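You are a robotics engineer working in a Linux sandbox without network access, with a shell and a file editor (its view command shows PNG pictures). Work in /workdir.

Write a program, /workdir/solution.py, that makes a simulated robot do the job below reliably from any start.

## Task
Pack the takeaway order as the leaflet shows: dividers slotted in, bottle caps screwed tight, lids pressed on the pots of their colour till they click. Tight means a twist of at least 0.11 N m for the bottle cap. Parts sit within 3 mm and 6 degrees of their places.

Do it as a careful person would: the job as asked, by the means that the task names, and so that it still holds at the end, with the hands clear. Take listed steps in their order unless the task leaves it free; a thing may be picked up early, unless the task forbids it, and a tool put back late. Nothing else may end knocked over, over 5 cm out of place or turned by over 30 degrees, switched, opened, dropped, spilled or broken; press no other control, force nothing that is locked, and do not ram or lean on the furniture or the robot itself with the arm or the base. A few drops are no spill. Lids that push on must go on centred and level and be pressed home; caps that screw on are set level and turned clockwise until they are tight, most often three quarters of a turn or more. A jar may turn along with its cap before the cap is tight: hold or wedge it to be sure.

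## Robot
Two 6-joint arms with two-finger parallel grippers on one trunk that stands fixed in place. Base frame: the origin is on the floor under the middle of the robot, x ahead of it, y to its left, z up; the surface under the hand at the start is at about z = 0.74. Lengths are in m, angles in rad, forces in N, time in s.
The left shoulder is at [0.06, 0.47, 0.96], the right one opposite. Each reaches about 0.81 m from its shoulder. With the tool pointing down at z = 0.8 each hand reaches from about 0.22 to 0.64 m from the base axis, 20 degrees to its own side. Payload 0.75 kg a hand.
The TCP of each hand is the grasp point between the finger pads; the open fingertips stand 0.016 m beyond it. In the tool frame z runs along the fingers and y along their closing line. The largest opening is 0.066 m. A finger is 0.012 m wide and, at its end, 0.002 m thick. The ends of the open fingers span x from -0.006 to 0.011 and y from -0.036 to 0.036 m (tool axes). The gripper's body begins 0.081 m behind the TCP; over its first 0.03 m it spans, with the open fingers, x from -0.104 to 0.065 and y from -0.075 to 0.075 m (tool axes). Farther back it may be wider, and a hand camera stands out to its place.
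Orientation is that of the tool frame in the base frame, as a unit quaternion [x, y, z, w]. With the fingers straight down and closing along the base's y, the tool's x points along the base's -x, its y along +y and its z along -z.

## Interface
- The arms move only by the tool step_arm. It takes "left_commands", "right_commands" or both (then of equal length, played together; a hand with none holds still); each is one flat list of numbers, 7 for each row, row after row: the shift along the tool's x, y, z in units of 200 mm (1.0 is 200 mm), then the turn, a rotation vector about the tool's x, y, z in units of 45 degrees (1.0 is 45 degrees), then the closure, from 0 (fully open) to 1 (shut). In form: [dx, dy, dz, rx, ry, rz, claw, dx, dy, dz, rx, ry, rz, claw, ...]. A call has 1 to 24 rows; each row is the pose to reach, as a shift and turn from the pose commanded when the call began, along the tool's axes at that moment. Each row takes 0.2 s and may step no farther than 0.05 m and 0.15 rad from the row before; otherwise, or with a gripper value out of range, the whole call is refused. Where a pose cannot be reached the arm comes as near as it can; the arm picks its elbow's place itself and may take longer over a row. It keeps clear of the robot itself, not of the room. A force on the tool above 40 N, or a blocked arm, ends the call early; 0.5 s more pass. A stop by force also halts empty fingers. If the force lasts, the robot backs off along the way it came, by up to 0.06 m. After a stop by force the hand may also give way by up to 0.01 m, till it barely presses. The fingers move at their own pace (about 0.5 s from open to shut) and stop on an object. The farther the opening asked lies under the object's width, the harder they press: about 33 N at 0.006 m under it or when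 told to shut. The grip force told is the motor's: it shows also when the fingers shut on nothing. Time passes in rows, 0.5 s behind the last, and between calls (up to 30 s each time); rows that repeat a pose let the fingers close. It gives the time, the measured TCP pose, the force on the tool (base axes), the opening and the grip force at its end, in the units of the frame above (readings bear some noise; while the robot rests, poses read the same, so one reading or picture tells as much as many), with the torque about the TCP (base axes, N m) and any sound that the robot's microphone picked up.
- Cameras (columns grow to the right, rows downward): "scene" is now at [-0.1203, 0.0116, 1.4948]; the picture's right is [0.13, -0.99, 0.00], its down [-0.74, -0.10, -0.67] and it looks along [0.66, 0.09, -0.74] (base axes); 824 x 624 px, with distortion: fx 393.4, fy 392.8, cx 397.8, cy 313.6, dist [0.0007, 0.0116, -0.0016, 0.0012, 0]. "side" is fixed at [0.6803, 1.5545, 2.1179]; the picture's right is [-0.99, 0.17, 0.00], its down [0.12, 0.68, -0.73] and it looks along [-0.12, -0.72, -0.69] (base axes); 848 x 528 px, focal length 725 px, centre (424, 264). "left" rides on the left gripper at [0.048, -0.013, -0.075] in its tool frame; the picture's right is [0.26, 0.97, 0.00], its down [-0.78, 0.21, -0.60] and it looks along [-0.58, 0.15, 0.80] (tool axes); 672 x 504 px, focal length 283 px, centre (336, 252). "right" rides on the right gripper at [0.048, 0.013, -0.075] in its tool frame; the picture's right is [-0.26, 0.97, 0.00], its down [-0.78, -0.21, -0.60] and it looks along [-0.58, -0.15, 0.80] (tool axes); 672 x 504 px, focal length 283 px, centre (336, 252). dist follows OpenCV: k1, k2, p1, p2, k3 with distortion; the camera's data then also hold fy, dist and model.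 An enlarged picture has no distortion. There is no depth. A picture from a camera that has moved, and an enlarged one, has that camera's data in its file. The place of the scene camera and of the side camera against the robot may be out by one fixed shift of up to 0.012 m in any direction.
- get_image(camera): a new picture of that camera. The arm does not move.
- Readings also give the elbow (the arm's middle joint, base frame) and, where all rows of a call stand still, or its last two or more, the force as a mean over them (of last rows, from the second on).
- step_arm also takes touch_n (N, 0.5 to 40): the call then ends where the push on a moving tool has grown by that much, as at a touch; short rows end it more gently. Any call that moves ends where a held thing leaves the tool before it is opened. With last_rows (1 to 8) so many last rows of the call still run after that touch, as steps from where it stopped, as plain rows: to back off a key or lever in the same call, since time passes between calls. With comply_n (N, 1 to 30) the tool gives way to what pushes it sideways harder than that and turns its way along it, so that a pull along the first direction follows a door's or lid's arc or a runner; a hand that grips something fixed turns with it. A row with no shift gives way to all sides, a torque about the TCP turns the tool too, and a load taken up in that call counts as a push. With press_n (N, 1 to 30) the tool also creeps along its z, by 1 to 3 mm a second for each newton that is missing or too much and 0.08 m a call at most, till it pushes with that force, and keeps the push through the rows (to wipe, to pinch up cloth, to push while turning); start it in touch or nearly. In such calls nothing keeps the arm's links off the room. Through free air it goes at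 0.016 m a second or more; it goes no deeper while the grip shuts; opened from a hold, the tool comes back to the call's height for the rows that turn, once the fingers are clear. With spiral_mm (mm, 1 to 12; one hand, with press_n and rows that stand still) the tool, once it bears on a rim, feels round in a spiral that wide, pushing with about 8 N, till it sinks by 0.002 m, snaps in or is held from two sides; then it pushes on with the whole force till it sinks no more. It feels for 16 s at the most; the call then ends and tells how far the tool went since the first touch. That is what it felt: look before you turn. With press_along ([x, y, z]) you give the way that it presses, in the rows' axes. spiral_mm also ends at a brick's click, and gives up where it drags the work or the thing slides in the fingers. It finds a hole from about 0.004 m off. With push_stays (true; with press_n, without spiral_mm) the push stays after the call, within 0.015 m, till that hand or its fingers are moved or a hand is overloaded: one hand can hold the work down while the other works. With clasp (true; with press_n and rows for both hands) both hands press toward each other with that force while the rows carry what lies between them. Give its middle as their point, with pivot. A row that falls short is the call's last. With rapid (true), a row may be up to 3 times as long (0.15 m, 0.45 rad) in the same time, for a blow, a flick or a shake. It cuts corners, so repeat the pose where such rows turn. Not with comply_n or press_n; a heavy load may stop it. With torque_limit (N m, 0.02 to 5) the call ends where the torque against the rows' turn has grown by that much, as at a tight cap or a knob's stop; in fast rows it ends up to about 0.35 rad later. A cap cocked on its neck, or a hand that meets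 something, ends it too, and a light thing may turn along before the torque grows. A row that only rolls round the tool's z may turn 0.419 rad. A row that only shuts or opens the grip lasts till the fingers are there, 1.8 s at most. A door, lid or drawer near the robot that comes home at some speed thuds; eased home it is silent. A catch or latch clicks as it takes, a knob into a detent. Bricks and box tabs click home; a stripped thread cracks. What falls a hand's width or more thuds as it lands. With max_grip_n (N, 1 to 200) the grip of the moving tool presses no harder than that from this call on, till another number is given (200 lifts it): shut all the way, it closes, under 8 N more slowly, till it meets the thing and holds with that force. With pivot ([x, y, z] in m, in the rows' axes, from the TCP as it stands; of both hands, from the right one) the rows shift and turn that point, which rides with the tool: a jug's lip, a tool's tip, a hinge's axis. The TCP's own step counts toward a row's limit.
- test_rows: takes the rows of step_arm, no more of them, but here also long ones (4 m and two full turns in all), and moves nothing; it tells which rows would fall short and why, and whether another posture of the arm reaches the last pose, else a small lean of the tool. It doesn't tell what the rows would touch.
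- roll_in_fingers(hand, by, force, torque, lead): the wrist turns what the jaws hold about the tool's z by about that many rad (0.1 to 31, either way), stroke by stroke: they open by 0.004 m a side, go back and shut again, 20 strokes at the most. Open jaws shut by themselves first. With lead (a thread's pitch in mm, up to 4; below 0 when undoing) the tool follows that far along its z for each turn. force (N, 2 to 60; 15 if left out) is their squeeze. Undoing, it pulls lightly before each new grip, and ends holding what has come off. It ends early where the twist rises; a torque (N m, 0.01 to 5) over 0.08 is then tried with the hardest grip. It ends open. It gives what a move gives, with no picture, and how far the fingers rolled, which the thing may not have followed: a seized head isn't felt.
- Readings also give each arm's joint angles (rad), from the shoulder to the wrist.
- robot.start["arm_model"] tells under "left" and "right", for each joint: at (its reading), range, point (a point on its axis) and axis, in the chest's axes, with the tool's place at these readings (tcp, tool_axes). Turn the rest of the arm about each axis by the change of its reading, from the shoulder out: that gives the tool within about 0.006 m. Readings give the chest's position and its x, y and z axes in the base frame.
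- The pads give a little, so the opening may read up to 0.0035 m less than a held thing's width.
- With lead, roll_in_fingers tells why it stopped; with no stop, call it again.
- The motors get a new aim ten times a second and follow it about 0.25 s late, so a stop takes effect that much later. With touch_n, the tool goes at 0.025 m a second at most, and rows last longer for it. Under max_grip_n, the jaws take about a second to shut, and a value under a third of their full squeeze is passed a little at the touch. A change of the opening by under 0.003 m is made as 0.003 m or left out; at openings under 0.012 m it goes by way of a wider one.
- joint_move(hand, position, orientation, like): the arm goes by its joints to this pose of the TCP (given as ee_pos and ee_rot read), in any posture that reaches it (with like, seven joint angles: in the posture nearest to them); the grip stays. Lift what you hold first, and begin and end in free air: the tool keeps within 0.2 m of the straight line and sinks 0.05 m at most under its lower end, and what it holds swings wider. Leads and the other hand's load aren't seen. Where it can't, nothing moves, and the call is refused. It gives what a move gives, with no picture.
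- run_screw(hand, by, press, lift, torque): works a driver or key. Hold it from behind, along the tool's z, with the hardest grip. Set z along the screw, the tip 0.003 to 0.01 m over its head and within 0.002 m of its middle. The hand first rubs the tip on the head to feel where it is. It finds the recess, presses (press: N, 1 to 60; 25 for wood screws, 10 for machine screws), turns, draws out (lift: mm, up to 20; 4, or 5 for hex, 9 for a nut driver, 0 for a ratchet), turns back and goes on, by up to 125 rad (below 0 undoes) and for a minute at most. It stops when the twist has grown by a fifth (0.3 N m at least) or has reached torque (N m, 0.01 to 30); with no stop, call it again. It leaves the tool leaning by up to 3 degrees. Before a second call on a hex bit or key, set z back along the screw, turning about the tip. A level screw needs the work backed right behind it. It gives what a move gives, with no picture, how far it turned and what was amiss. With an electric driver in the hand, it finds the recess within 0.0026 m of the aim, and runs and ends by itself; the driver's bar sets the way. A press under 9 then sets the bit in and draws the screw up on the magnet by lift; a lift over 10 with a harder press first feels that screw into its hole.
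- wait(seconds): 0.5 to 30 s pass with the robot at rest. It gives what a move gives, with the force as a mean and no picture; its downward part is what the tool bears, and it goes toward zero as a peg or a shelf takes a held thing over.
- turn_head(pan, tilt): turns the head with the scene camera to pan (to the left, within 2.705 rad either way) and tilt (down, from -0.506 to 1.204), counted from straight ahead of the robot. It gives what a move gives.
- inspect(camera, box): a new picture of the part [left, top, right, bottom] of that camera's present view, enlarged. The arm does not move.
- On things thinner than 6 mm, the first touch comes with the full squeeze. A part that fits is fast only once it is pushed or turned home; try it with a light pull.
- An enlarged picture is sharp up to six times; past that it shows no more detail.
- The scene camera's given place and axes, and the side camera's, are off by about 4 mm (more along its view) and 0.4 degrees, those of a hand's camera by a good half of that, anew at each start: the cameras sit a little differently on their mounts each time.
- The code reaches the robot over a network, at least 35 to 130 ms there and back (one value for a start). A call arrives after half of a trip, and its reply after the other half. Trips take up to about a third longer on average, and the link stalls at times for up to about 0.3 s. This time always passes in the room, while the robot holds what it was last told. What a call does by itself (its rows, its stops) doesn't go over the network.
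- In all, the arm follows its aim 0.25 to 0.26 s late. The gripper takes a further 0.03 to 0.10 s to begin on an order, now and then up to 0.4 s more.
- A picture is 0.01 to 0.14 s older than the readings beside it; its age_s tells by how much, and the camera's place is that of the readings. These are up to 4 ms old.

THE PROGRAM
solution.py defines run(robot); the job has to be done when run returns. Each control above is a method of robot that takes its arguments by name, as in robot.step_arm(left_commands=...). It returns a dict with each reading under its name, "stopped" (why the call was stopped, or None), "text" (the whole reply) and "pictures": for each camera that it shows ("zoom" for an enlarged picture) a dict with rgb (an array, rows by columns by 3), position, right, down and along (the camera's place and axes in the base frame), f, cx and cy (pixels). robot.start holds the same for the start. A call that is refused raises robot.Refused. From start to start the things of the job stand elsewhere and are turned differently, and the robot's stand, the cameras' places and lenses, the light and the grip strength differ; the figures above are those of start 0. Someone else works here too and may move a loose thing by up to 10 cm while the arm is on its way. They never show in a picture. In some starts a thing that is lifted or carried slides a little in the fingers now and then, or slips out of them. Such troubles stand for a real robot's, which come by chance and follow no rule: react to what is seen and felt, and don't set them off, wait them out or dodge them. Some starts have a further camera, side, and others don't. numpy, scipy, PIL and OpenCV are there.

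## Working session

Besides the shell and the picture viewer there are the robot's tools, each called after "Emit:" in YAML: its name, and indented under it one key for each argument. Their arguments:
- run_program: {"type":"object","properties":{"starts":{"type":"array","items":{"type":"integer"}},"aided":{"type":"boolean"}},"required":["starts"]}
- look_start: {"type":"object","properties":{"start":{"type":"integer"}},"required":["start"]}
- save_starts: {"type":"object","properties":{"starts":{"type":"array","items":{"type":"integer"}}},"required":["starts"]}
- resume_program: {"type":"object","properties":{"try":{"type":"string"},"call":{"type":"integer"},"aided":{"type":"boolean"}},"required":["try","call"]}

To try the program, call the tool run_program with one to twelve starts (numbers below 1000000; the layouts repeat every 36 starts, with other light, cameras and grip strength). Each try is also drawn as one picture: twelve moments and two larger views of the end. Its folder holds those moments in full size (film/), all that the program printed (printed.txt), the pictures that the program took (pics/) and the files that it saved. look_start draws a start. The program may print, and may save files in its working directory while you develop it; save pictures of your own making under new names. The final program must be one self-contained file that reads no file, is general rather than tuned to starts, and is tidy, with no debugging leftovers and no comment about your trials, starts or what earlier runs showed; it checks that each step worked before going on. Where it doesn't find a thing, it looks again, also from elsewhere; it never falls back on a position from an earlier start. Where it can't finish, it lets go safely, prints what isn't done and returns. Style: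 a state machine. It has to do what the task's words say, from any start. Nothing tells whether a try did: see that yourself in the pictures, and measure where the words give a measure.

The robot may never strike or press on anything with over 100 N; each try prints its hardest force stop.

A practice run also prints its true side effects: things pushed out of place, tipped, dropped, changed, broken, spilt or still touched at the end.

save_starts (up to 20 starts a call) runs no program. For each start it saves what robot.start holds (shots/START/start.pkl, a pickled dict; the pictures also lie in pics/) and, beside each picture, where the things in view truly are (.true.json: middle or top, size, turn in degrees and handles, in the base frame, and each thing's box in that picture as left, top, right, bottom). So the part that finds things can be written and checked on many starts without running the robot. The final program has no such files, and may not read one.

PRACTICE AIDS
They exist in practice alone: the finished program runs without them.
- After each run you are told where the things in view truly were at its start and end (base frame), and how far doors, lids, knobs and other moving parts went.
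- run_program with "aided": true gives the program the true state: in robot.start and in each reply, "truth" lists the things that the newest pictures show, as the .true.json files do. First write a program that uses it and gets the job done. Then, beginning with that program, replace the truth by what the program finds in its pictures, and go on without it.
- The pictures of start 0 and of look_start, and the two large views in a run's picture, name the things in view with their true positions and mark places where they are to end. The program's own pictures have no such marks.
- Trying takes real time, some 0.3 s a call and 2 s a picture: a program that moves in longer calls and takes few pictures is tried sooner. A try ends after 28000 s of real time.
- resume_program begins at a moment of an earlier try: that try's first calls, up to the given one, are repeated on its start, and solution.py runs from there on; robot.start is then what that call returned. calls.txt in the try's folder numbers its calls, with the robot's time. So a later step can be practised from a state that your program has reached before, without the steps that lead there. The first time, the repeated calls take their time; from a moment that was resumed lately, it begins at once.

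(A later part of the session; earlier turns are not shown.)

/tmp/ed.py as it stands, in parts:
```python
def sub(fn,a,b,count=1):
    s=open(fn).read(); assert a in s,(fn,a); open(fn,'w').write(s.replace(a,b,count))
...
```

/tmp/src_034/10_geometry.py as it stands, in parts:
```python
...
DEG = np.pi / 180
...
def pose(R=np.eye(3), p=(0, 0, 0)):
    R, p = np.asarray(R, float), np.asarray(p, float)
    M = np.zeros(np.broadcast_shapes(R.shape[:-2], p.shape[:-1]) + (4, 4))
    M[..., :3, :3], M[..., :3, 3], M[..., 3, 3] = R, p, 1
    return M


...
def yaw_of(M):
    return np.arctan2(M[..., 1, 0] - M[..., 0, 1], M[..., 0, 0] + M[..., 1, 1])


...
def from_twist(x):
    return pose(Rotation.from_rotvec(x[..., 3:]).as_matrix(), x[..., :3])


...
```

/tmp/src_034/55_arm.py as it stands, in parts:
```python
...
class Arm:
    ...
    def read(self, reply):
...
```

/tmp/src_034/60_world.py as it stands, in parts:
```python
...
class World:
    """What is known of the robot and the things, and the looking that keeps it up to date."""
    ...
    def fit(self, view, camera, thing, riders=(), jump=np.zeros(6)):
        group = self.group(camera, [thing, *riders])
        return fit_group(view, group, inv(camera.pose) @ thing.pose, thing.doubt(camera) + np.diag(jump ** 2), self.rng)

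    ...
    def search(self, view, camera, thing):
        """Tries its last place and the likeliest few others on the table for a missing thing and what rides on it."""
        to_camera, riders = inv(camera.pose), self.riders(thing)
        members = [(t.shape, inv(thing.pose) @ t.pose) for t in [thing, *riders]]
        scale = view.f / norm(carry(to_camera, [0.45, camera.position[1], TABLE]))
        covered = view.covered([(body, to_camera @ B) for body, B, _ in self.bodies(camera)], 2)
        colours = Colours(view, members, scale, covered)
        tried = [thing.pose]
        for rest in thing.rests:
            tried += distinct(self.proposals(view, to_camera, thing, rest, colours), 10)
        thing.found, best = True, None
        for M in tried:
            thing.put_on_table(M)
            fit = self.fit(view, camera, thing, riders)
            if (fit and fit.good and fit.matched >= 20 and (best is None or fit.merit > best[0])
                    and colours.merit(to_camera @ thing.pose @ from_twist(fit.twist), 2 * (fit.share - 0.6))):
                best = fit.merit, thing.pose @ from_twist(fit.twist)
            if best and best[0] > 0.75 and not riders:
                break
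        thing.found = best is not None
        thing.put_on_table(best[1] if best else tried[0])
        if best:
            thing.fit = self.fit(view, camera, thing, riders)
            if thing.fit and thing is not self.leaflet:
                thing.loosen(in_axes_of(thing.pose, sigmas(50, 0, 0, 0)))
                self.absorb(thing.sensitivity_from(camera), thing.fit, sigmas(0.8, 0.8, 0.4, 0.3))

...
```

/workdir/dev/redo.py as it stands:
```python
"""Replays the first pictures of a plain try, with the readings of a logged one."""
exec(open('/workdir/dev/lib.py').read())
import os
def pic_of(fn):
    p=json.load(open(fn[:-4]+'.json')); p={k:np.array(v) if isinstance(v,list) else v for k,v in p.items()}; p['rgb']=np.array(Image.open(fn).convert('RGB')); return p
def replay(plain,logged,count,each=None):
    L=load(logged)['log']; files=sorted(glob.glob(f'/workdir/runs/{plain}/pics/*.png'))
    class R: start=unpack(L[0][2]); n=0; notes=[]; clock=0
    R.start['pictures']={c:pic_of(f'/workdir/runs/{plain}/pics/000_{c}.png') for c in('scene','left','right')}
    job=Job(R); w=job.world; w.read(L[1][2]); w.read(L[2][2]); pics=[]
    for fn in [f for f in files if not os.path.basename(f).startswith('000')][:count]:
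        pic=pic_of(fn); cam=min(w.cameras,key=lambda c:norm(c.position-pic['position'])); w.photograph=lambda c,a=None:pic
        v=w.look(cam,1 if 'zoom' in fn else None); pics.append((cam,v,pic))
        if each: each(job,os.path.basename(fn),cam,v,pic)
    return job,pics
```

View /tmp/a.png

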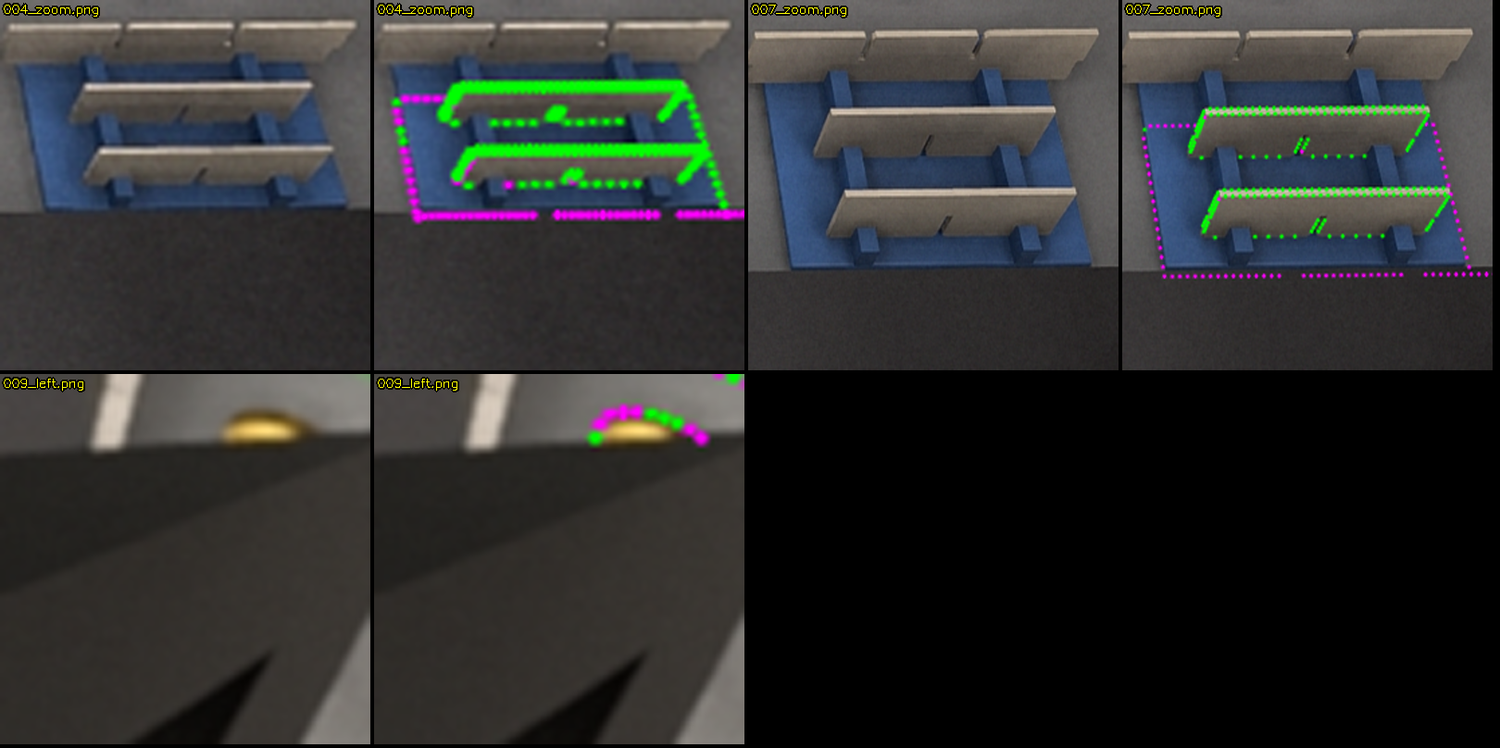

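```bash
cd /workdir; export OMP_NUM_THREADS=1 OPENBLAS_NUM_THREADS=1; sed -n 150,334p src/30_vision.py; cat > /tmp/t.py <<'E'
exec(open('/workdir/dev/redo.py').read())
F=World.fit
def spy(w,view,camera,thing,riders=(),jump=np.zeros(6)):
    f=F(w,view,camera,thing,riders,jump)
    if thing.kind=='rack' and f: M=thing.pose@from_twist(f.twist); print((thing.position*1e3).round(),round(yaw_of(thing.pose)/DEG),'->',(M[:2,3]*1e3).round(),round(yaw_of(M)/DEG),f.matched,f.expected,'%.2f'%f.merit,f.good)
    return f
World.fit=spy
replay('035_start27','037_start27',1)
E
python3 /tmp/t.py
```

```text
        self.points, self.channels, self.pixels = rows[:, :3], rows[:, 9].astype(int), view.project(seen)
        lens = np.zeros((len(rows), 2, 3))
        lens[:, 0, 0] = lens[:, 1, 1] = view.f
        lens[:, :, 2] = view.centre - self.pixels
        moves = lens @ M[:3, :3] / seen[:, 2, None, None]
        self.flow = np.concatenate([moves, np.cross(self.points[:, None], moves)], 2)
        tangent, inward = (np.einsum('nij,nj->ni', moves, rows[:, k:k + 3]) for k in (3, 6))
        normals = tangent[:, ::-1] * [1, -1] / (norm(tangent, axis=1)[:, None] + 1e-9)
        self.normals = normals * np.where((normals * inward).sum(1) < 0, -1, 1)[:, None]
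        self.rates = np.einsum('ni,nij->nj', self.normals, self.flow)

    def __len__(self):
        return len(self.points)

    def spread(self, cov):
        """How many pixels the samples may be off, for a given covariance of the pose."""
        return np.sqrt(np.percentile(np.einsum('nij,jk,nik->n', self.flow, cov, self.flow), 80))

    def dim(self, view):
        """Which samples lie in the dark, where an edge may well not show."""
        sides = self.pixels + np.array([-2, 2])[:, None, None] * self.normals
        return sample(view.channel(LIGHT), sides).max(0) < 70

    def offsets(self, view, reach):
        """How far along its normal each sample finds its edge in the picture; NaN where it finds none."""
        found = np.full(len(self), np.nan)
        for channel in np.unique(self.channels):
            mine = np.flatnonzero(self.channels == channel)
            s, slope = view.slopes(channel, self.pixels[mine], self.normals[mine], reach)
            before, here, after = slope[:, :-2], slope[:, 1:-1], slope[:, 2:]
            peaks = (here >= before) & (here > after) & (here > 4)
            merit = peaks * np.sqrt(np.clip(here, 0, 40)) * np.exp(-0.7 * (s[1:-1] / reach) ** 2)
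            best = np.arange(len(mine)), merit.argmax(1)
            a, b, c = before[best], here[best], after[best]
            fine = s[1:-1][best[1]] + 0.25 * (a - c) / np.minimum(a - 2 * b + c, -1e-6)
            found[mine] = np.where(peaks[best], fine, np.nan)
        return found


@dataclass
class Fit:
    twist: np.ndarray           # from the expected pose to the fitted one
    weight: np.ndarray          # information that the picture holds on the twist
    pull: np.ndarray            # weight times the twist that the picture alone would give
    expected: int               # edge samples that should show
    matched: int                # those of them that do
    surprise: float             # squared Mahalanobis length of the twist
    felt: bool = False          # whether the fingers tell that the thing is there

    @property
    def share(self):
        return self.matched / max(self.expected, 1)

    @property
    def good(self):
        enough = 0.4 if self.felt and self.matched >= 50 else 0.55
        return self.share > enough and self.matched >= 12 and self.surprise < 30

    @property
    def merit(self):
        return self.matched / (self.expected + 10) - 0.004 * self.surprise

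    def beats(self, other, lead):
        return self.good and self.matched >= 30 and self.share > max(0.7, other.share + lead)

    def damped(self, floor):
        """Weight and pull, if the fit is trusted no further than the standard deviations of the floor."""
        damping = inv(np.eye(6) + self.weight * floor ** 2)
        return damping @ self.weight, damping @ self.pull

    def evidence(self, floor, cov):
        """The fit's log likelihood under some uncertainty of the expected pose, but for a constant."""
        weight, pull = self.damped(floor)
        spread = np.eye(6) + cov @ weight
        return (pull @ np.linalg.solve(spread, cov @ pull) - np.linalg.slogdet(spread)[1]) / 2


def guess_twists(view, edges, M, cov, rng):
    """A few poses within the uncertainty at which the picture shows many of the shape's edges, and their slack."""
    spread = edges.spread(cov)
    slack = int(np.clip(spread / 4, 2, 7))
    pick = np.unique(np.linspace(0, len(edges) - 1, 150).astype(int))
    points, channels = edges.points[pick], edges.channels[pick]
    bins = np.round(np.arctan2(*edges.normals[pick].T[::-1]) / (np.pi / 4)).astype(int) % 8
    low = np.maximum(edges.pixels.min(0) - 4 * spread - 12, 0).astype(int)
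    high = np.minimum(edges.pixels.max(0) + 4 * spread + 12, view.size).astype(int)
    maps = {c: view.edge_maps(c, low, high, slack) for c in np.unique(channels)}
    root, precision = np.linalg.cholesky(cov), inv(cov)

    def rate(twists):
        pixels = view.project(carry(M @ from_twist(twists), points))
        inside = np.all((pixels >= low) & (pixels < high), -1)
        x, y = np.moveaxis(np.clip(pixels - low, 0, high - low - 1).astype(int), -1, 0)
        total = sum((m[bins[channels == c], y[:, channels == c], x[:, channels == c]] * inside[:, channels == c]).sum(1)
                    for c, m in maps.items())
        return total / len(pick) - 0.004 * np.einsum('ni,ij,nj->n', twists, precision, twists)

    twists = 1.3 * rng.standard_normal((int(np.clip(12 * spread ** 2, 200, 2500)), 6)) @ root.T
    for scale in (0.3, 0.12):
        best = twists[np.argsort(-rate(twists))[:25]]
        twists = np.r_[best, np.repeat(best, 16, 0) + scale * rng.standard_normal((400, 6)) @ root.T]
    guesses = []
    for twist in twists[np.argsort(-rate(twists))]:
        if all(np.abs(edges.rates @ (twist - other)).mean() > slack for other in guesses):
            guesses.append(twist)
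        if len(guesses) == 3:
            break
    return guesses, slack


def refine(view, group, M, cov, twist, reach):
    """Robust least squares on the edges, with an unknown common bias of the edges as a seventh value."""
    prior = np.zeros((7, 7))
    prior[:6, :6], prior[6, 6] = inv(cov), 1 / 0.3 ** 2
    reaches = [r for r in (reach, reach / 2) if r > 2.2] + [2.0, 1.5]
    for reach in reaches:
        edges = Edges(view, group, M @ from_twist(twist))
        offsets = edges.offsets(view, reach)
        ok = np.isfinite(offsets)
        if ok.sum() < 8:
            return Fit(twist, np.zeros((6, 6)), np.zeros(6), len(edges), 0, 0.0)
        J, offsets = np.c_[edges.rates, edges.channels != ANY][ok], offsets[ok]
        step = np.zeros(7)
        for scale in np.array([0.8, 0.5, 0.35, 0.3]) * reach:
            w = min(1, 50 / ok.sum()) / (0.3 * reach) ** 2 / (1 + ((offsets - J @ step) / scale) ** 2) ** 2
            H, g = J.T * w @ J, J.T * w @ offsets
            step = np.linalg.solve(H + prior, g - prior[:, :6] @ twist)
        start, twist = twist, to_twist(from_twist(twist) @ from_twist(step[:6]))
    share = H[:6, 6] / (H[6, 6] + prior[6, 6])
    weight = H[:6, :6] - np.outer(share, H[6, :6])
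    ok[ok] = np.abs(offsets - J @ step) < 0.9
    pull, expected = g[:6] - share * g[6] + weight @ start, len(edges) - 0.6 * (edges.dim(view) & ~ok).sum()
    return Fit(twist, weight, pull, int(expected), int(ok.sum()), twist @ prior[:6, :6] @ twist)


def fit_group(view, group, M, cov, rng):
    """Fits a group near its expected pose M in the camera's frame. None if too little of it should show."""
    edges = Edges(view, group, M)
    if len(edges) < 16:
        return None
    if len(group) == 1 and group[0][0].round:
        cov = cov * np.outer(*[[1, 1, 1, 1, 1, 0]] * 2)
    cov = cov + np.diag([0.1 * MM] * 3 + [0.05 * DEG] * 3) ** 2
    spread = edges.spread(cov)
    fits = [refine(view, group, M, cov, np.zeros(6), min(1 + 1.5 * spread, 8))]
    if spread > 1.2 and fits[0].share < (0.8 if spread < 6 else 0.92):
        guesses, slack = guess_twists(view, edges, M, cov, rng)
        fits += [refine(view, group, M, cov, guess, 1.5 * slack + 1) for guess in guesses]
    return max(fits, key=lambda fit: fit.merit)


def halo_of(corners, margin=10 * MM):
    """Points just outside the outline of some corners in the camera's frame, or of each in a stack of such sets."""
    ways = turn(2, np.arange(8) * np.pi / 4)[..., 0]
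    outermost = (corners / np.maximum(corners[..., 2:], 1e-3) @ ways.T).argmax(-2)
    tips = np.take_along_axis(corners, outermost[..., None], -2) + margin * ways
    return np.concatenate([tips, (tips + np.roll(tips, 1, -2)) / 2], -2)


class Colours:
    """Tells how well the colours of a picture fit a thing, with what rides on it, at poses in the camera's frame."""

    def __init__(self, view, members, scale, covered):
        self.view, self.halo = view, members[0][0].halo
        corners = np.concatenate([carry(place, shape.body.corners) for shape, place in members])
        self.corners = corners[ConvexHull(corners).vertices]
        coloured = members[:1] + [(shape, place) for shape, place in members[1:] if shape.colour != 'board']
        self.probes = np.concatenate([carry(place, shape.probes) for shape, place in coloured])
        shows = np.any([view.shows(colour, scale) for colour in {shape.colour for shape, _ in coloured}], 0)
        self.right, self.wrong = shows & ~covered, ~shows & ~covered
        if len(members) > 1 or self.halo is not None:
            self.wrong &= view.shows('table', scale)

    def shares(self, poses):
        """Of the probes that show the right colour and a wrong one, and of the halo that shows the right one."""
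        probes = carry(poses, self.probes)
        halo = halo_of(carry(poses, self.corners)) if self.halo is None else carry(poses, self.halo)
        return [self.view.look_up(image, points).mean(-1)
                for image, points in ((self.right, probes), (self.wrong, probes), (self.right, halo))]

    def merit(self, poses, tolerance):
        """Positive where what speaks against a pose is within a share of what speaks for it."""
        right, wrong, spill = self.shares(poses)
        against = wrong + 0.6 * spill
        return np.where((right > 0.3) & (against < tolerance * right), (right - against) / (right + wrong + 0.2), 0)
[ 260. -330.  740.] 90 -> [ 277. -331.] 90 288 436 0.64 True
[ 260. -330.  740.] -90 -> [ 277. -330.] -90 367 428 0.83 True
[ 280. -330.  740.] 90 -> [ 277. -331.] 90 293 445 0.64 True
[ 280. -330.  740.] -90 -> [ 276. -330.] -90 367 425 0.84 True
[ 240. -330.  740.] -81 -> [ 277. -331.] -90 366 430 0.79 True
[ 240. -330.  740.] 99 -> [ 237. -330.] 90 227 256 0.84 True
[ 270. -330.  740.] 72 -> [ 277. -330.] 90 283 432 0.60 True
[ 270. -330.  740.] -108 -> [ 276. -330.] -90 370 426 0.81 True
[ 220. -300.  740.] 162 -> [ 230. -309.] 170 63 252 0.23 False
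[ 250. -320.  740.] -36 -> [ 254. -328.] -33 97 356 0.26 False
[ 237. -330.  740.] 90 -> [ 237. -330.] 90 228 256 0.86 True
```

```bash
cd /workdir; export OMP_NUM_THREADS=1 OPENBLAS_NUM_THREADS=1; cat > /tmp/e.py <<'E'
exec(open('/tmp/ed.py').read())
sub('src/30_vision.py',"""    def beats(self, other, lead):""",'''    @property
    def support(self):
        """What speaks for one of several poses far apart. Unlike the share, it doesn't favour those that are hidden."""
        return self.matched - 1.5 * (self.expected - self.matched) - 0.5 * self.surprise

    def beats(self, other, lead):''')
sub('src/60_world.py',"(best is None or fit.merit > best[0])","(best is None or fit.support > best[0].support)")
sub('src/60_world.py',"best = fit.merit, thing.pose @ from_twist(fit.twist)","best = fit, thing.pose @ from_twist(fit.twist)")
sub('src/60_world.py',"if best and best[0] > 0.75 and not riders:","if best and best[0].merit > 0.75 and not riders:")
E
python3 /tmp/e.py; sed -n '/^class Thing/,$p' src/50_belief.py; cat dev/surveys.py | cut -c1-260; ls surveys | wc -l; grep -n "def choose" -A38 src/80_job.py
```

```text
class Thing(Frame):
    def __init__(self, belief, kind):
        super().__init__(belief, np.eye(4), sigmas(1, 1, 1, 1))
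        self.kind, self.shape = kind, SHAPES[kind]
        self.found = False          # whether its pose on its parent can be trusted
        self.upset = False          # whether it has ever been lost, so that it may have fallen over
        self.slot = None            # its place in the carrier, once it is there
        self.origin = None          # its parent and its pose on that before it was last picked up
        self.steady = False         # whether it has been seen since the hand that holds it last moved
        self.fit = None             # how it showed in the latest picture that should have shown it

    @property
    def known(self):
        return self.found and (not isinstance(self.parent, Thing) or self.parent.known)

    @property
    def fast(self):
        """Whether it is a cap or a lid that has become one with the thing below."""
        return self.slot is not None and self.slot.fast

    @property
    def lies(self):
        return self.shape.lying is not None and fallen(self.pose)

    @property
    def rests(self):
        """The ways in which it may rest on the table."""
        return [np.eye(4)] + [self.shape.lying] * (self.upset and self.shape.lying is not None)

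    def region(self, scale):
        """Points round it, for an enlarged picture."""
        return carry(self.pose, scale * self.shape.body.corners)

    def put_on_table(self, M):
        """Takes it to rest on the table, at about a pose."""
        if fallen(M) and self.shape.lying is not None:
            M = upright([*carry(M, self.shape.body.middle)[:2], TABLE], np.arctan2(M[1, 2], M[0, 2])) @ self.shape.lying
        else:
            M = upright([*M[:2, 3], TABLE], yaw_of(M))
        self.reset(None, M, in_axes_of(M, ON_TABLE))

    @property
    def root(self):
        return self.parent.root if isinstance(self.parent, Thing) else self

    def rides_on(self, other):
        return self.parent is other or isinstance(self.parent, Thing) and self.parent.rides_on(other)


class Camera(Frame):
    def __init__(self, belief, name, local, sigma, parent=None):
        super().__init__(belief, local, sigma, parent)
        self.name = name
        self.lens = self.grey = None
"""surveys.py [N...] [-v]: repeats logged first surveys; missing things and ghosts after each picture."""
exec(open('/workdir/dev/lib.py').read())
def survey(n,verbose=False,upto=99):
    L=pickle.load(open(f'/workdir/surveys/{n}.pkl','rb'))
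    class R: start=unpack(L[0][2])
    w=World(R); T={}; out=[]; t0=time.time(); ims=[]
    for _,_,r in L:
        for t in r.get('truth') or []: T[t['name'],tuple(np.round(t['centre'],2))]=t
    ab=lambda t:t.kind[:2]+t.kind.split()[-1][0]*(' ' in t.kind)
    def ghosts():
        g=[]
        for t in w.things:
            own=[x for x in T.values() if KIND.get(x['name'],x['name'])==t.kind]
            if t.known and own and min(norm(carry(t.pose,[0,0,t.shape.size[2]/2])-x['centre']) for x in own)>0.028: g.append(ab(t))
        return g
    for m,k,r in L[1:]:
        if 'left_ee_pos' in r: w.read(r)
        if m in('inspect','get_image'):
            pic=list(unpack(r)['pictures'].values())[0]; w.photograph=lambda c,a=None: pic
            cam=w.scene if k['camera']=='scene' else w.arms[k['camera']=='right'].camera
            if len(out)==upto: return w,cam,pic
            globals()['SPY']=[]; v=w.look(cam,None if m=='get_image' else 1)
            for kind,M,fit,sh in SPY if '-s' in sys.argv else []:
                own=[x for x in T.values() if KIND.get(x['name'],x['name'])==kind]
                d=min(norm(carry(M,[0,0,SHAPES[kind].size[2]/2])-x['centre']) for x in own)/MM if own else -1
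                open('/tmp/spy.txt','a').write('%s %d %s %.0f %d %d %.2f %.2f %.2f\n'%(n,len(out),kind.replace(' ','_'),d,fit.matched,fit.expected,*sh))
            out.append(','.join([ab(t) for t in w.things if not t.found]+['!'+g for g in ghosts()]))
            if verbose: ims.append(overlay(w,cam,v,pic))
    print('%3s %4.1fs'%(n,time.time()-t0),' | '.join(out),flush=True)
    if verbose: sheet(ims)
if __name__=='__main__' and sys.argv[0].endswith('surveys.py'):
    ns=[a for a in sys.argv[1:] if a[0]!='-'] or sorted([f.split('/')[-1][:-4] for f in glob.glob('/workdir/surveys/*.pkl')],key=int)
    if '-a' in sys.argv: ns=ns[::2]
    if '-b' in sys.argv: ns=ns[1::2]
    for n in ns: survey(n,'-v' in sys.argv)
18
347:    def choose(self):
348-        """Of the slots that are due, the one that is hardest to fill comes first. A review follows every step."""
349-        if not self.missed.issuperset(self.world.missing()):
350-            return State.SURVEY
351-        planner = Planner(self.world, min(2.0 * self.streak, 6))
352-        held = planner.holder and planner.holder.held
353-        self.move = None if held or self.streak > 2 else planner.rescue(self.steps)
354-        if self.move:
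355-            return State.APPROACH
356-        slots = self.due(held)
357-        begun = any(slot.tries for step in self.steps if set(slots) & set(step) for slot in step)
358-        if not (held or begun or self.reviewed):
359-            return State.REVIEW
360-        if not (held or slots):
361-            return State.REPORT
362-        moves = {slot: planner.next_move(slot) for slot in slots}
363-        slot = max(moves, key=lambda slot: (np.isfinite(moves[slot].cost), moves[slot].cost), default=None)
364-        self.move = moves[slot] if slot else Move(np.inf)
365-        self.reviewed = False
366-        if slot and np.isinf(self.move.cost):
367-            slot.tries, slot.nudges = slot.tries + 5, slot.nudges + 2 * (slot.thing is not None)
368-        elif slot:
369-            slot.tries += 1
370-        if held and np.isinf(self.move.cost):
371-            self.move = planner.relay(held)
372-        if np.isinf(self.move.cost):
373-            self.move = None
374-            raise Trouble(f'no hand can get at the {(slot or held).kind}')
375-        return State.CARRY if self.move.arm.held else State.APPROACH
376-
377-    def approach(self):
378-        move = self.move
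379-        arm, grip = move.arm, move.grip
380-        if not self.other(arm).held:
381-            self.park(self.other(arm))
382-        arm.set_opening(grip.opening_for(move.thing) * MM)
383-        self.travel(arm, shift(z=grip.rise) @ move.source @ move.grasp)
384-        for _ in range(3):
385-            self.sight(15 * MM)
```

```bash
cd /workdir && ls src dev && wc -l src/*.py && cat dev/redo.py && cat dev/surveys.py
```

```text
dev:
base.py
build.sh
calls.py
fitcmp.py
fits.py
harness.py
joints.py
jumps.py
kin0.py
lib.py
losses.py
mksurveys.py
mont.py
moved.py
plan.py
rec.py
redo.py
refind.py
relook.py
resume.py
shots.py
show.py
slides.py
stats.py
strokes.py
surveys.py
synth.py
tight.py
track.py
truth.py
twist.py
verdict.py
vis0.py
x_cal.py
x_cap.py
x_far.py
x_lid.py
x_prof.py
x_run.py
x_sink.py
x_step.py
x_survey.py
yaws.py

src:
10_geometry.py
20_shapes.py
30_vision.py
40_kinematics.py
50_belief.py
55_arm.py
60_world.py
70_planning.py
75_order.py
80_job.py
   160 src/10_geometry.py
   154 src/20_shapes.py
   339 src/30_vision.py
    75 src/40_kinematics.py
   162 src/50_belief.py
   222 src/55_arm.py
   292 src/60_world.py
   188 src/70_planning.py
   343 src/75_order.py
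   628 src/80_job.py
  2563 total
"""Replays the first pictures of a plain try, with the readings of a logged one."""
exec(open('/workdir/dev/lib.py').read())
import os
def pic_of(fn):
    p=json.load(open(fn[:-4]+'.json')); p={k:np.array(v) if isinstance(v,list) else v for k,v in p.items()}; p['rgb']=np.array(Image.open(fn).convert('RGB')); return p
def replay(plain,logged,count,each=None):
    L=load(logged)['log']; files=sorted(glob.glob(f'/workdir/runs/{plain}/pics/*.png'))
    class R: start=unpack(L[0][2]); n=0; notes=[]; clock=0
    R.start['pictures']={c:pic_of(f'/workdir/runs/{plain}/pics/000_{c}.png') for c in('scene','left','right')}
    job=Job(R); w=job.world; w.read(L[1][2]); w.read(L[2][2]); pics=[]
    for fn in [f for f in files if not os.path.basename(f).startswith('000')][:count]:
        pic=pic_of(fn); cam=min(w.cameras,key=lambda c:norm(c.position-pic['position'])); w.photograph=lambda c,a=None:pic
        v=w.look(cam,1 if 'zoom' in fn else None); pics.append((cam,v,pic))
        if each: each(job,os.path.basename(fn),cam,v,pic)
    return job,pics
"""surveys.py [N...] [-v]: repeats logged first surveys; missing things and ghosts after each picture."""
exec(open('/workdir/dev/lib.py').read())
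def survey(n,verbose=False,upto=99):
    L=pickle.load(open(f'/workdir/surveys/{n}.pkl','rb'))
    class R: start=unpack(L[0][2])
    w=World(R); T={}; out=[]; t0=time.time(); ims=[]
    for _,_,r in L:
        for t in r.get('truth') or []: T[t['name'],tuple(np.round(t['centre'],2))]=t
    ab=lambda t:t.kind[:2]+t.kind.split()[-1][0]*(' ' in t.kind)
    def ghosts():
        g=[]
        for t in w.things:
            own=[x for x in T.values() if KIND.get(x['name'],x['name'])==t.kind]
            if t.known and own and min(norm(carry(t.pose,[0,0,t.shape.size[2]/2])-x['centre']) for x in own)>0.028: g.append(ab(t))
        return g
    for m,k,r in L[1:]:
        if 'left_ee_pos' in r: w.read(r)
        if m in('inspect','get_image'):
            pic=list(unpack(r)['pictures'].values())[0]; w.photograph=lambda c,a=None: pic
            cam=w.scene if k['camera']=='scene' else w.arms[k['camera']=='right'].camera
            if len(out)==upto: return w,cam,pic
            globals()['SPY']=[]; v=w.look(cam,None if m=='get_image' else 1)
            for kind,M,fit,sh in SPY if '-s' in sys.argv else []:
                own=[x for x in T.values() if KIND.get(x['name'],x['name'])==kind]
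                d=min(norm(carry(M,[0,0,SHAPES[kind].size[2]/2])-x['centre']) for x in own)/MM if own else -1
                open('/tmp/spy.txt','a').write('%s %d %s %.0f %d %d %.2f %.2f %.2f\n'%(n,len(out),kind.replace(' ','_'),d,fit.matched,fit.expected,*sh))
            out.append(','.join([ab(t) for t in w.things if not t.found]+['!'+g for g in ghosts()]))
            if verbose: ims.append(overlay(w,cam,v,pic))
    print('%3s %4.1fs'%(n,time.time()-t0),' | '.join(out),flush=True)
    if verbose: sheet(ims)
if __name__=='__main__' and sys.argv[0].endswith('surveys.py'):
    ns=[a for a in sys.argv[1:] if a[0]!='-'] or sorted([f.split('/')[-1][:-4] for f in glob.glob('/workdir/surveys/*.pkl')],key=int)
    if '-a' in sys.argv: ns=ns[::2]
    if '-b' in sys.argv: ns=ns[1::2]
    for n in ns: survey(n,'-v' in sys.argv)
```

```bash
cd /workdir && cat src/60_world.py
```

```text
# ------------------------------------------------------------------------------------------------------- world

INVENTORY = (['carrier', 'leaflet', 'rack', 'long divider'] + 2 * ['short divider'] + 3 * ['bottle']
             + [c + part for part in (' pot', ' lid') for c in SAUCES] + 2 * ['toast'] + 3 * ['cap'])
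FLAT = np.array([1, 1, 0, 0, 0, 1])                 # the ways in which a standing thing can move
SLIDE = np.array([5, 0.3, 4, 10, 90, 10]) * MM      # of a thing in the fingers
SHOVE = sigmas(3, 1.5, 1.5, 2)                      # of one that has been touched
SHARP = 1.6 * MM                                    # per pixel, up to which a picture can tell such a jump
RACK_SLOTS = [shift(0, y, 7 * MM) for y in (0.04, 0.0, -0.04)]
YAWS = {'leaflet': (-24, 25, 4), 'rack': (-180, 180, 9)}        # at which these are looked for, in degrees
TABLE_LOW, TABLE_HIGH = np.array([0.17, -0.62]), np.array([0.86, 0.85])


def given_pose(picture):
    u, _, v = np.linalg.svd(np.stack([picture['right'], picture['down'], picture['along']], 1))
    return pose(u @ v, picture['position'])


def distinct(poses, count):
    """The first few poses that aren't close to an earlier one."""
    kept = []
    for M in poses:
        if all(norm((M - other)[:3, 3]) > 0.02 or abs(wrap(yaw_of(M) - yaw_of(other))) > 0.3 for other in kept):
            kept.append(M)
        if len(kept) == count:
            break
    return kept


class World:
    """What is known of the robot and the things, and the looking that keeps it up to date."""

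    def __init__(self, robot):
        self.robot = robot
        self.rng = np.random.default_rng(0)
        self.belief = Filter()
        self.arms = [Arm(self, name) for name in SIDES]
        pictures = robot.start['pictures']
        self.scene = Camera(self.belief, 'scene', given_pose(pictures['scene']), sigmas(8, 10, 0.5, 0.5))
        self.cameras = [self.scene] + [arm.camera for arm in self.arms]
        for camera in self.cameras:
            camera.lens = View(pictures[camera.name], np.ones(3))
            camera.lens.rgb = None
            camera.grey = np.full(3, 128.0)
        self.things = [Thing(self.belief, kind) for kind in INVENTORY]
        self.carrier, self.leaflet, self.rack = self.things[:3]
        self.leaflet.local = spin(-np.pi / 2)
        for divider, slot in zip(self.things[3:6], RACK_SLOTS):
            divider.reset(self.rack, slot, sigmas(1, 0.4, 1, 0.5))
            divider.found = True
        self.table = np.array([[0.29, -0.25], [0.29, 0.25]])
        self.sounds = ''
        self.read(robot.start)

    def read(self, reply):
        self.sounds += reply.get('heard', '')
        for arm in self.arms:
            arm.read(reply)

    def photograph(self, camera, around=None):
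        """A new picture, enlarged to the part that shows some points if they are given."""
        if around is None:
            reply = self.robot.get_image(camera=camera.name)
        else:
            lens = camera.lens
            pixels = lens.project(carry(inv(camera.pose), around))
            low, high = np.clip(pixels.min(0), 0, lens.size), np.clip(pixels.max(0), 0, lens.size)
            size = lens.size * np.clip(((high - low + 12) / lens.size).max(), 1 / 5, 0.98)
            low = np.clip((low + high - size) / 2, 0, lens.size - size)
            reply = self.robot.inspect(camera=camera.name, box=[int(round(v)) for v in (*low, *(low + size))])
        self.sounds += reply.get('heard', '')
        return reply['pictures'][camera.name if around is None else 'zoom']

    def bodies(self, camera):
        """Everything that may stand in the way of a view: body, pose and the thing that it is, if any."""
        robot = [(PLATFORM, np.eye(4))] + [(body, M) for arm in self.arms for body, M in arm.bodies()
                                           if body is not arm.palm or camera is not arm.camera]
        return [(*part, None) for part in robot] + [(t.shape.body, t.pose, t) for t in self.things if t.known]

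    def obstacles(self, *but):
        """What the hands have to keep clear of. A thing that is missing may well be where it was last seen."""
        standing = [t for t in self.things if not t.carried_by and not any(t is b or t.rides_on(b) for b in but)]
        return [(PLATFORM, np.eye(4))] + [(t.shape.body, t.pose) for t in standing]

    def on_table(self, points):
        """Whether points lie over that part of the table which is spanned by the things that have stood on it."""
        feet = [carry(t.pose, t.shape.body.corners)[:, :2] for t in self.things if t.known and t.parent is None]
        feet = np.concatenate(feet + [self.table])
        hull = ConvexHull(feet)
        self.table = feet[hull.vertices]
        return np.all(points[..., :2] @ hull.equations[:, :2].T + hull.equations[:, 2] < 0, -1)

    def member(self, camera, thing, company, bodies):
        """A thing as one of a company that moves with its first, and the bodies that may hide it or blend with it."""
        C, M, shape = camera.pose, thing.pose, thing.shape
        ray = carry(M, shape.body.middle) - C[:3, 3]
        wide = np.arcsin(min(1, (shape.body.radius + 0.03) / norm(ray)))
        screens = []
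        for body, B, other in bodies:
            towards = carry(B, body.middle) - C[:3, 3]
            apart = np.arccos(np.clip(ray @ towards / norm(ray) / norm(towards), -1, 1))
            near = norm(towards) < body.radius or apart < wide + np.arcsin(body.radius / norm(towards))
            if near and other is not thing:
                blends = np.array([other is not None and other.shape.colour in ALIKE[c] for c in sorted(ALIKE)])
                screens.append((body, inv(B) @ C, blends, inv(B) @ M if other in company else None))
        return shape, inv(company[0].pose) @ M, screens

    def group(self, camera, company):
        bodies = self.bodies(camera)
        return [self.member(camera, thing, company, bodies) for thing in company]

    def riders(self, thing):
        return [other for other in self.things if other.rides_on(thing)]

    def closures(self, thing):
        return [other for other in self.things if other.parent is thing and other.fast]

    def top(self, thing):
        """The height of a thing with what rides on it."""
        return max(carry(inv(thing.pose) @ t.pose, t.shape.body.high)[2] for t in [thing, *self.riders(thing)])

    def missing(self):
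        return [thing for thing in self.things if not thing.known]

    def fit(self, view, camera, thing, riders=(), jump=np.zeros(6)):
        group = self.group(camera, [thing, *riders])
        return fit_group(view, group, inv(camera.pose) @ thing.pose, thing.doubt(camera) + np.diag(jump ** 2), self.rng)

    def in_view(self, camera, thing):
        """Whether enough of a thing should show to a camera."""
        group = self.group(camera, [thing, *self.closures(thing)])
        return len(Edges(camera.lens, group, inv(camera.pose) @ thing.pose)) >= 24

    def table_grey(self, camera, picture):
        view, C = View(picture, np.full(3, 128.0)), camera.pose
        pixels = np.stack(np.meshgrid(*[np.arange(8, n - 8, 12) for n in view.size]), -1).reshape(-1, 2)
        rays = np.c_[(pixels - view.centre) / view.f, np.ones(len(pixels))] @ C[:3, :3].T
        spots = C[:2, 3] + rays[:, :2] * (TABLE - C[2, 3]) / np.minimum(rays[:, 2:], -1e-3)
        free = ~view.covered([(body, inv(C) @ B) for body, B, *_ in self.bodies(camera)], 6)[pixels[:, 1], pixels[:, 0]]
        colours = view.rgb[pixels[:, 1], pixels[:, 0]]
        tint = np.abs(colours / (colours.mean(1, keepdims=True) + 1) - camera.grey / camera.grey.mean()).max(1)
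        bare = free & (tint < 0.14) & np.all((spots > [0.27, -0.4]) & (spots < [0.8, 0.62]), 1)
        if bare.sum() > 40:
            camera.grey = np.median(colours[bare], 0)
        return camera.grey

    def absorb(self, A, fit, floor):
        self.belief.update(A, *fit.damped(floor))

    def measure(self, view, camera, thing, focus):
        """Fits a thing near where it is expected, or else farther off, the more so if it is in focus.

        Only a good fit counts. A view from afar, or of a plate's edge, can't tell a jump; nor is one believed
        of a held thing that has just been seen.
        """
        closures, held = self.closures(thing), isinstance(thing.parent, Arm)
        eye = carry(inv(thing.pose), camera.position)
        blur = (0.15 + 400 / view.f) * norm(eye)
        floor = thing.shape.vagueness * sigmas(0.15 + 0.8 * blur, 0.3 + 0.8 * blur, 0.25, 0.1)
        edge_on = thing.shape.size[1] < 5 * MM and abs(eye[1]) < 0.02 + 0.2 * norm(eye)
        telling = norm(eye) < SHARP * view.f and not edge_on and not (held and thing.steady)
        fit = self.fit(view, camera, thing, closures, SLIDE * (held and telling))
        if fit is None:
            return
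        fit.felt, doubt, jump = held, thing.doubt(camera), np.zeros(6)
        if held and telling and fit.evidence(floor, doubt + np.diag(SLIDE ** 2)) > fit.evidence(floor, doubt) + 2:
            jump = SLIDE
        step = SLIDE if held else SHOVE if thing.parent else in_axes_of(thing.pose, SHOVE * FLAT)
        for scale, below, lead in ((1, 0.65 * (not held), 0.2), (3.5, 0.9 * focus, 0.12)):
            if telling and fit.expected >= 35 and fit.share < below:
                wide = self.fit(view, camera, thing, closures, scale * step)
                if wide and wide.beats(fit, lead):
                    fit, jump = wide, scale * step
        if fit.good:
            thing.loosen(jump)
            thing.steady |= telling and fit.share > 0.7
            self.absorb(thing.sensitivity_from(camera), fit, floor)
        for member in (thing, *closures):
            member.fit = fit

    def gone(self, thing, enough=30):
        """Whether the latest picture lacks most edges of a thing and of what rides on it, or has them far off."""
        fits = [t.fit for t in [thing, *self.riders(thing)] if t.fit and not t.fast]
        expected = sum(fit.expected for fit in fits)
        far_off = thing.fit is not None and thing.fit.share > 0.8 and thing.fit.surprise > 30
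        return expected >= enough and (far_off or sum(fit.matched for fit in fits) < 0.35 * expected)

    def lose(self, thing):
        """Gives a thing up as missing from wherever it was."""
        if thing.slot:
            thing.slot.empty()
        thing.put_on_table(thing.pose)
        thing.found, thing.upset = False, True

    def measure_fingers(self, view, arm):
        for s, shape in FINGER_SHAPES.items():
            M = inv(arm.camera.local) @ shift(y=s * arm.opening / 2)
            A = np.zeros((6, len(self.belief.cov)))
            A[:, arm.camera.span] = -adjoint(inv(M))
            fit = fit_group(view, [(shape, np.eye(4), [])], M, A @ self.belief.cov @ A.T, self.rng)
            if fit and fit.good:
                self.absorb(A, fit, sigmas(0.15, 0.2, 0.15, 0.15))

    def lock(self, view, arm, things):
        """Roughly finds a hand camera's pose from all standing things at once, so that no single one misleads it."""
        camera, anchor = arm.camera, things[0]
        group, M = self.group(camera, things), inv(camera.pose) @ anchor.pose
        fit = fit_group(view, group, M, anchor.doubt(camera), self.rng)
        if fit and fit.share < 0.55:
            kept = self.belief.cov.copy()
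            self.belief.loosen(arm.drift, 2 * JOINT_DRIFT)
            wide = fit_group(view, group, M, anchor.doubt(camera), self.rng)
            if wide.share > fit.share + 0.15:
                fit = wide
            else:
                self.belief.cov = kept
        if fit and fit.share > 0.4:
            self.absorb(anchor.sensitivity_from(camera), fit, sigmas(1.5, 1.5, 0.4, 0.4))
        return fit is None or fit.share > 0.4 or Edges(view, group, M).spread(anchor.doubt(camera)) < 2.5

    def look(self, camera, around=None, focus=None):
        """Takes a picture, brings every thing in it up to date and searches it for those that are missing."""
        picture = self.photograph(camera, around)
        view = View(picture, self.table_grey(camera, picture))
        arm = camera.parent
        if arm and around is None and not arm.held:
            self.measure_fingers(view, arm)
        for thing in self.things:
            thing.fit = None
        known = [t for t in self.things if t.known and t is not self.leaflet]
        standing = [t for t in known if not t.carried_by]
        if arm and standing and not self.lock(view, arm, standing):
            return
        for thing in known:
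            if not thing.fast:
                self.measure(view, camera, thing, thing is focus)
        for thing in known:
            near = norm(thing.position - camera.position) < SHARP * view.f
            if thing.parent is None and (self.gone(thing) if thing is focus else near and self.gone(thing, 70)):
                self.lose(thing)
        for thing in self.things:
            if not thing.found:
                self.search(view, camera, thing)

    def search(self, view, camera, thing):
        """Tries its last place and the likeliest few others on the table for a missing thing and what rides on it."""
        to_camera, riders = inv(camera.pose), self.riders(thing)
        members = [(t.shape, inv(thing.pose) @ t.pose) for t in [thing, *riders]]
        scale = view.f / norm(carry(to_camera, [0.45, camera.position[1], TABLE]))
        covered = view.covered([(body, to_camera @ B) for body, B, _ in self.bodies(camera)], 2)
        colours = Colours(view, members, scale, covered)
        tried = [thing.pose]
        for rest in thing.rests:
            tried += distinct(self.proposals(view, to_camera, thing, rest, colours), 10)
        thing.found, best = True, None
        for M in tried:
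            thing.put_on_table(M)
            fit = self.fit(view, camera, thing, riders)
            if (fit and fit.good and fit.matched >= 20 and (best is None or fit.support > best[0].support)
                    and colours.merit(to_camera @ thing.pose @ from_twist(fit.twist), 2 * (fit.share - 0.6))):
                best = fit, thing.pose @ from_twist(fit.twist)
            if best and best[0].merit > 0.75 and not riders:
                break
        thing.found = best is not None
        thing.put_on_table(best[1] if best else tried[0])
        if best:
            thing.fit = self.fit(view, camera, thing, riders)
            if thing.fit and thing is not self.leaflet:
                thing.loosen(in_axes_of(thing.pose, sigmas(50, 0, 0, 0)))
                self.absorb(thing.sensitivity_from(camera), thing.fit, sigmas(0.8, 0.8, 0.4, 0.3))

    def proposals(self, view, to_camera, thing, rest, colours):
        """Poses on the table at which the picture has a thing's colour, the likeliest first."""
        shape = thing.shape
        step = np.clip(shape.body.radius / 8, 5 * MM, 10 * MM)
        x, y = np.meshgrid(*[np.arange(a, b, step) for a, b in zip(TABLE_LOW, TABLE_HIGH)])
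        spots = np.c_[x.ravel(), y.ravel(), np.full(x.size, TABLE)]
        facing = yaw_of(thing.pose)
        seen = carry(to_camera, spots + carry(spin(facing) @ rest, shape.probes.mean(0)))
        size = int(np.clip(view.f * shape.size[:2].min() / 2 / np.median(norm(seen, axis=1)), 3, 99))
        spots = spots[view.look_up(cv2.blur(np.float32(colours.right), (size, size)), seen) > 0.2]
        for other in self.things:
            if other.known:
                spots = spots[other.shape.body.distance(carry(inv(other.pose), spots + [0, 0, 2 * MM])) > 0.01]
        yaws = (-180, 180, 12) if fallen(rest) else (1,) if shape.round else YAWS.get(thing.kind, (-90, 90, 9))
        poses = upright(spots[:, None], facing + np.arange(*yaws) * DEG).reshape(-1, 4, 4) @ rest
        batches = np.array_split(poses, 1 + len(poses) // 4000)
        merit = np.concatenate([colours.merit(to_camera @ batch, 0.6) for batch in batches])
        order = np.argsort(-merit)[:1500]
        return poses[order[merit[order] > 0]]
```

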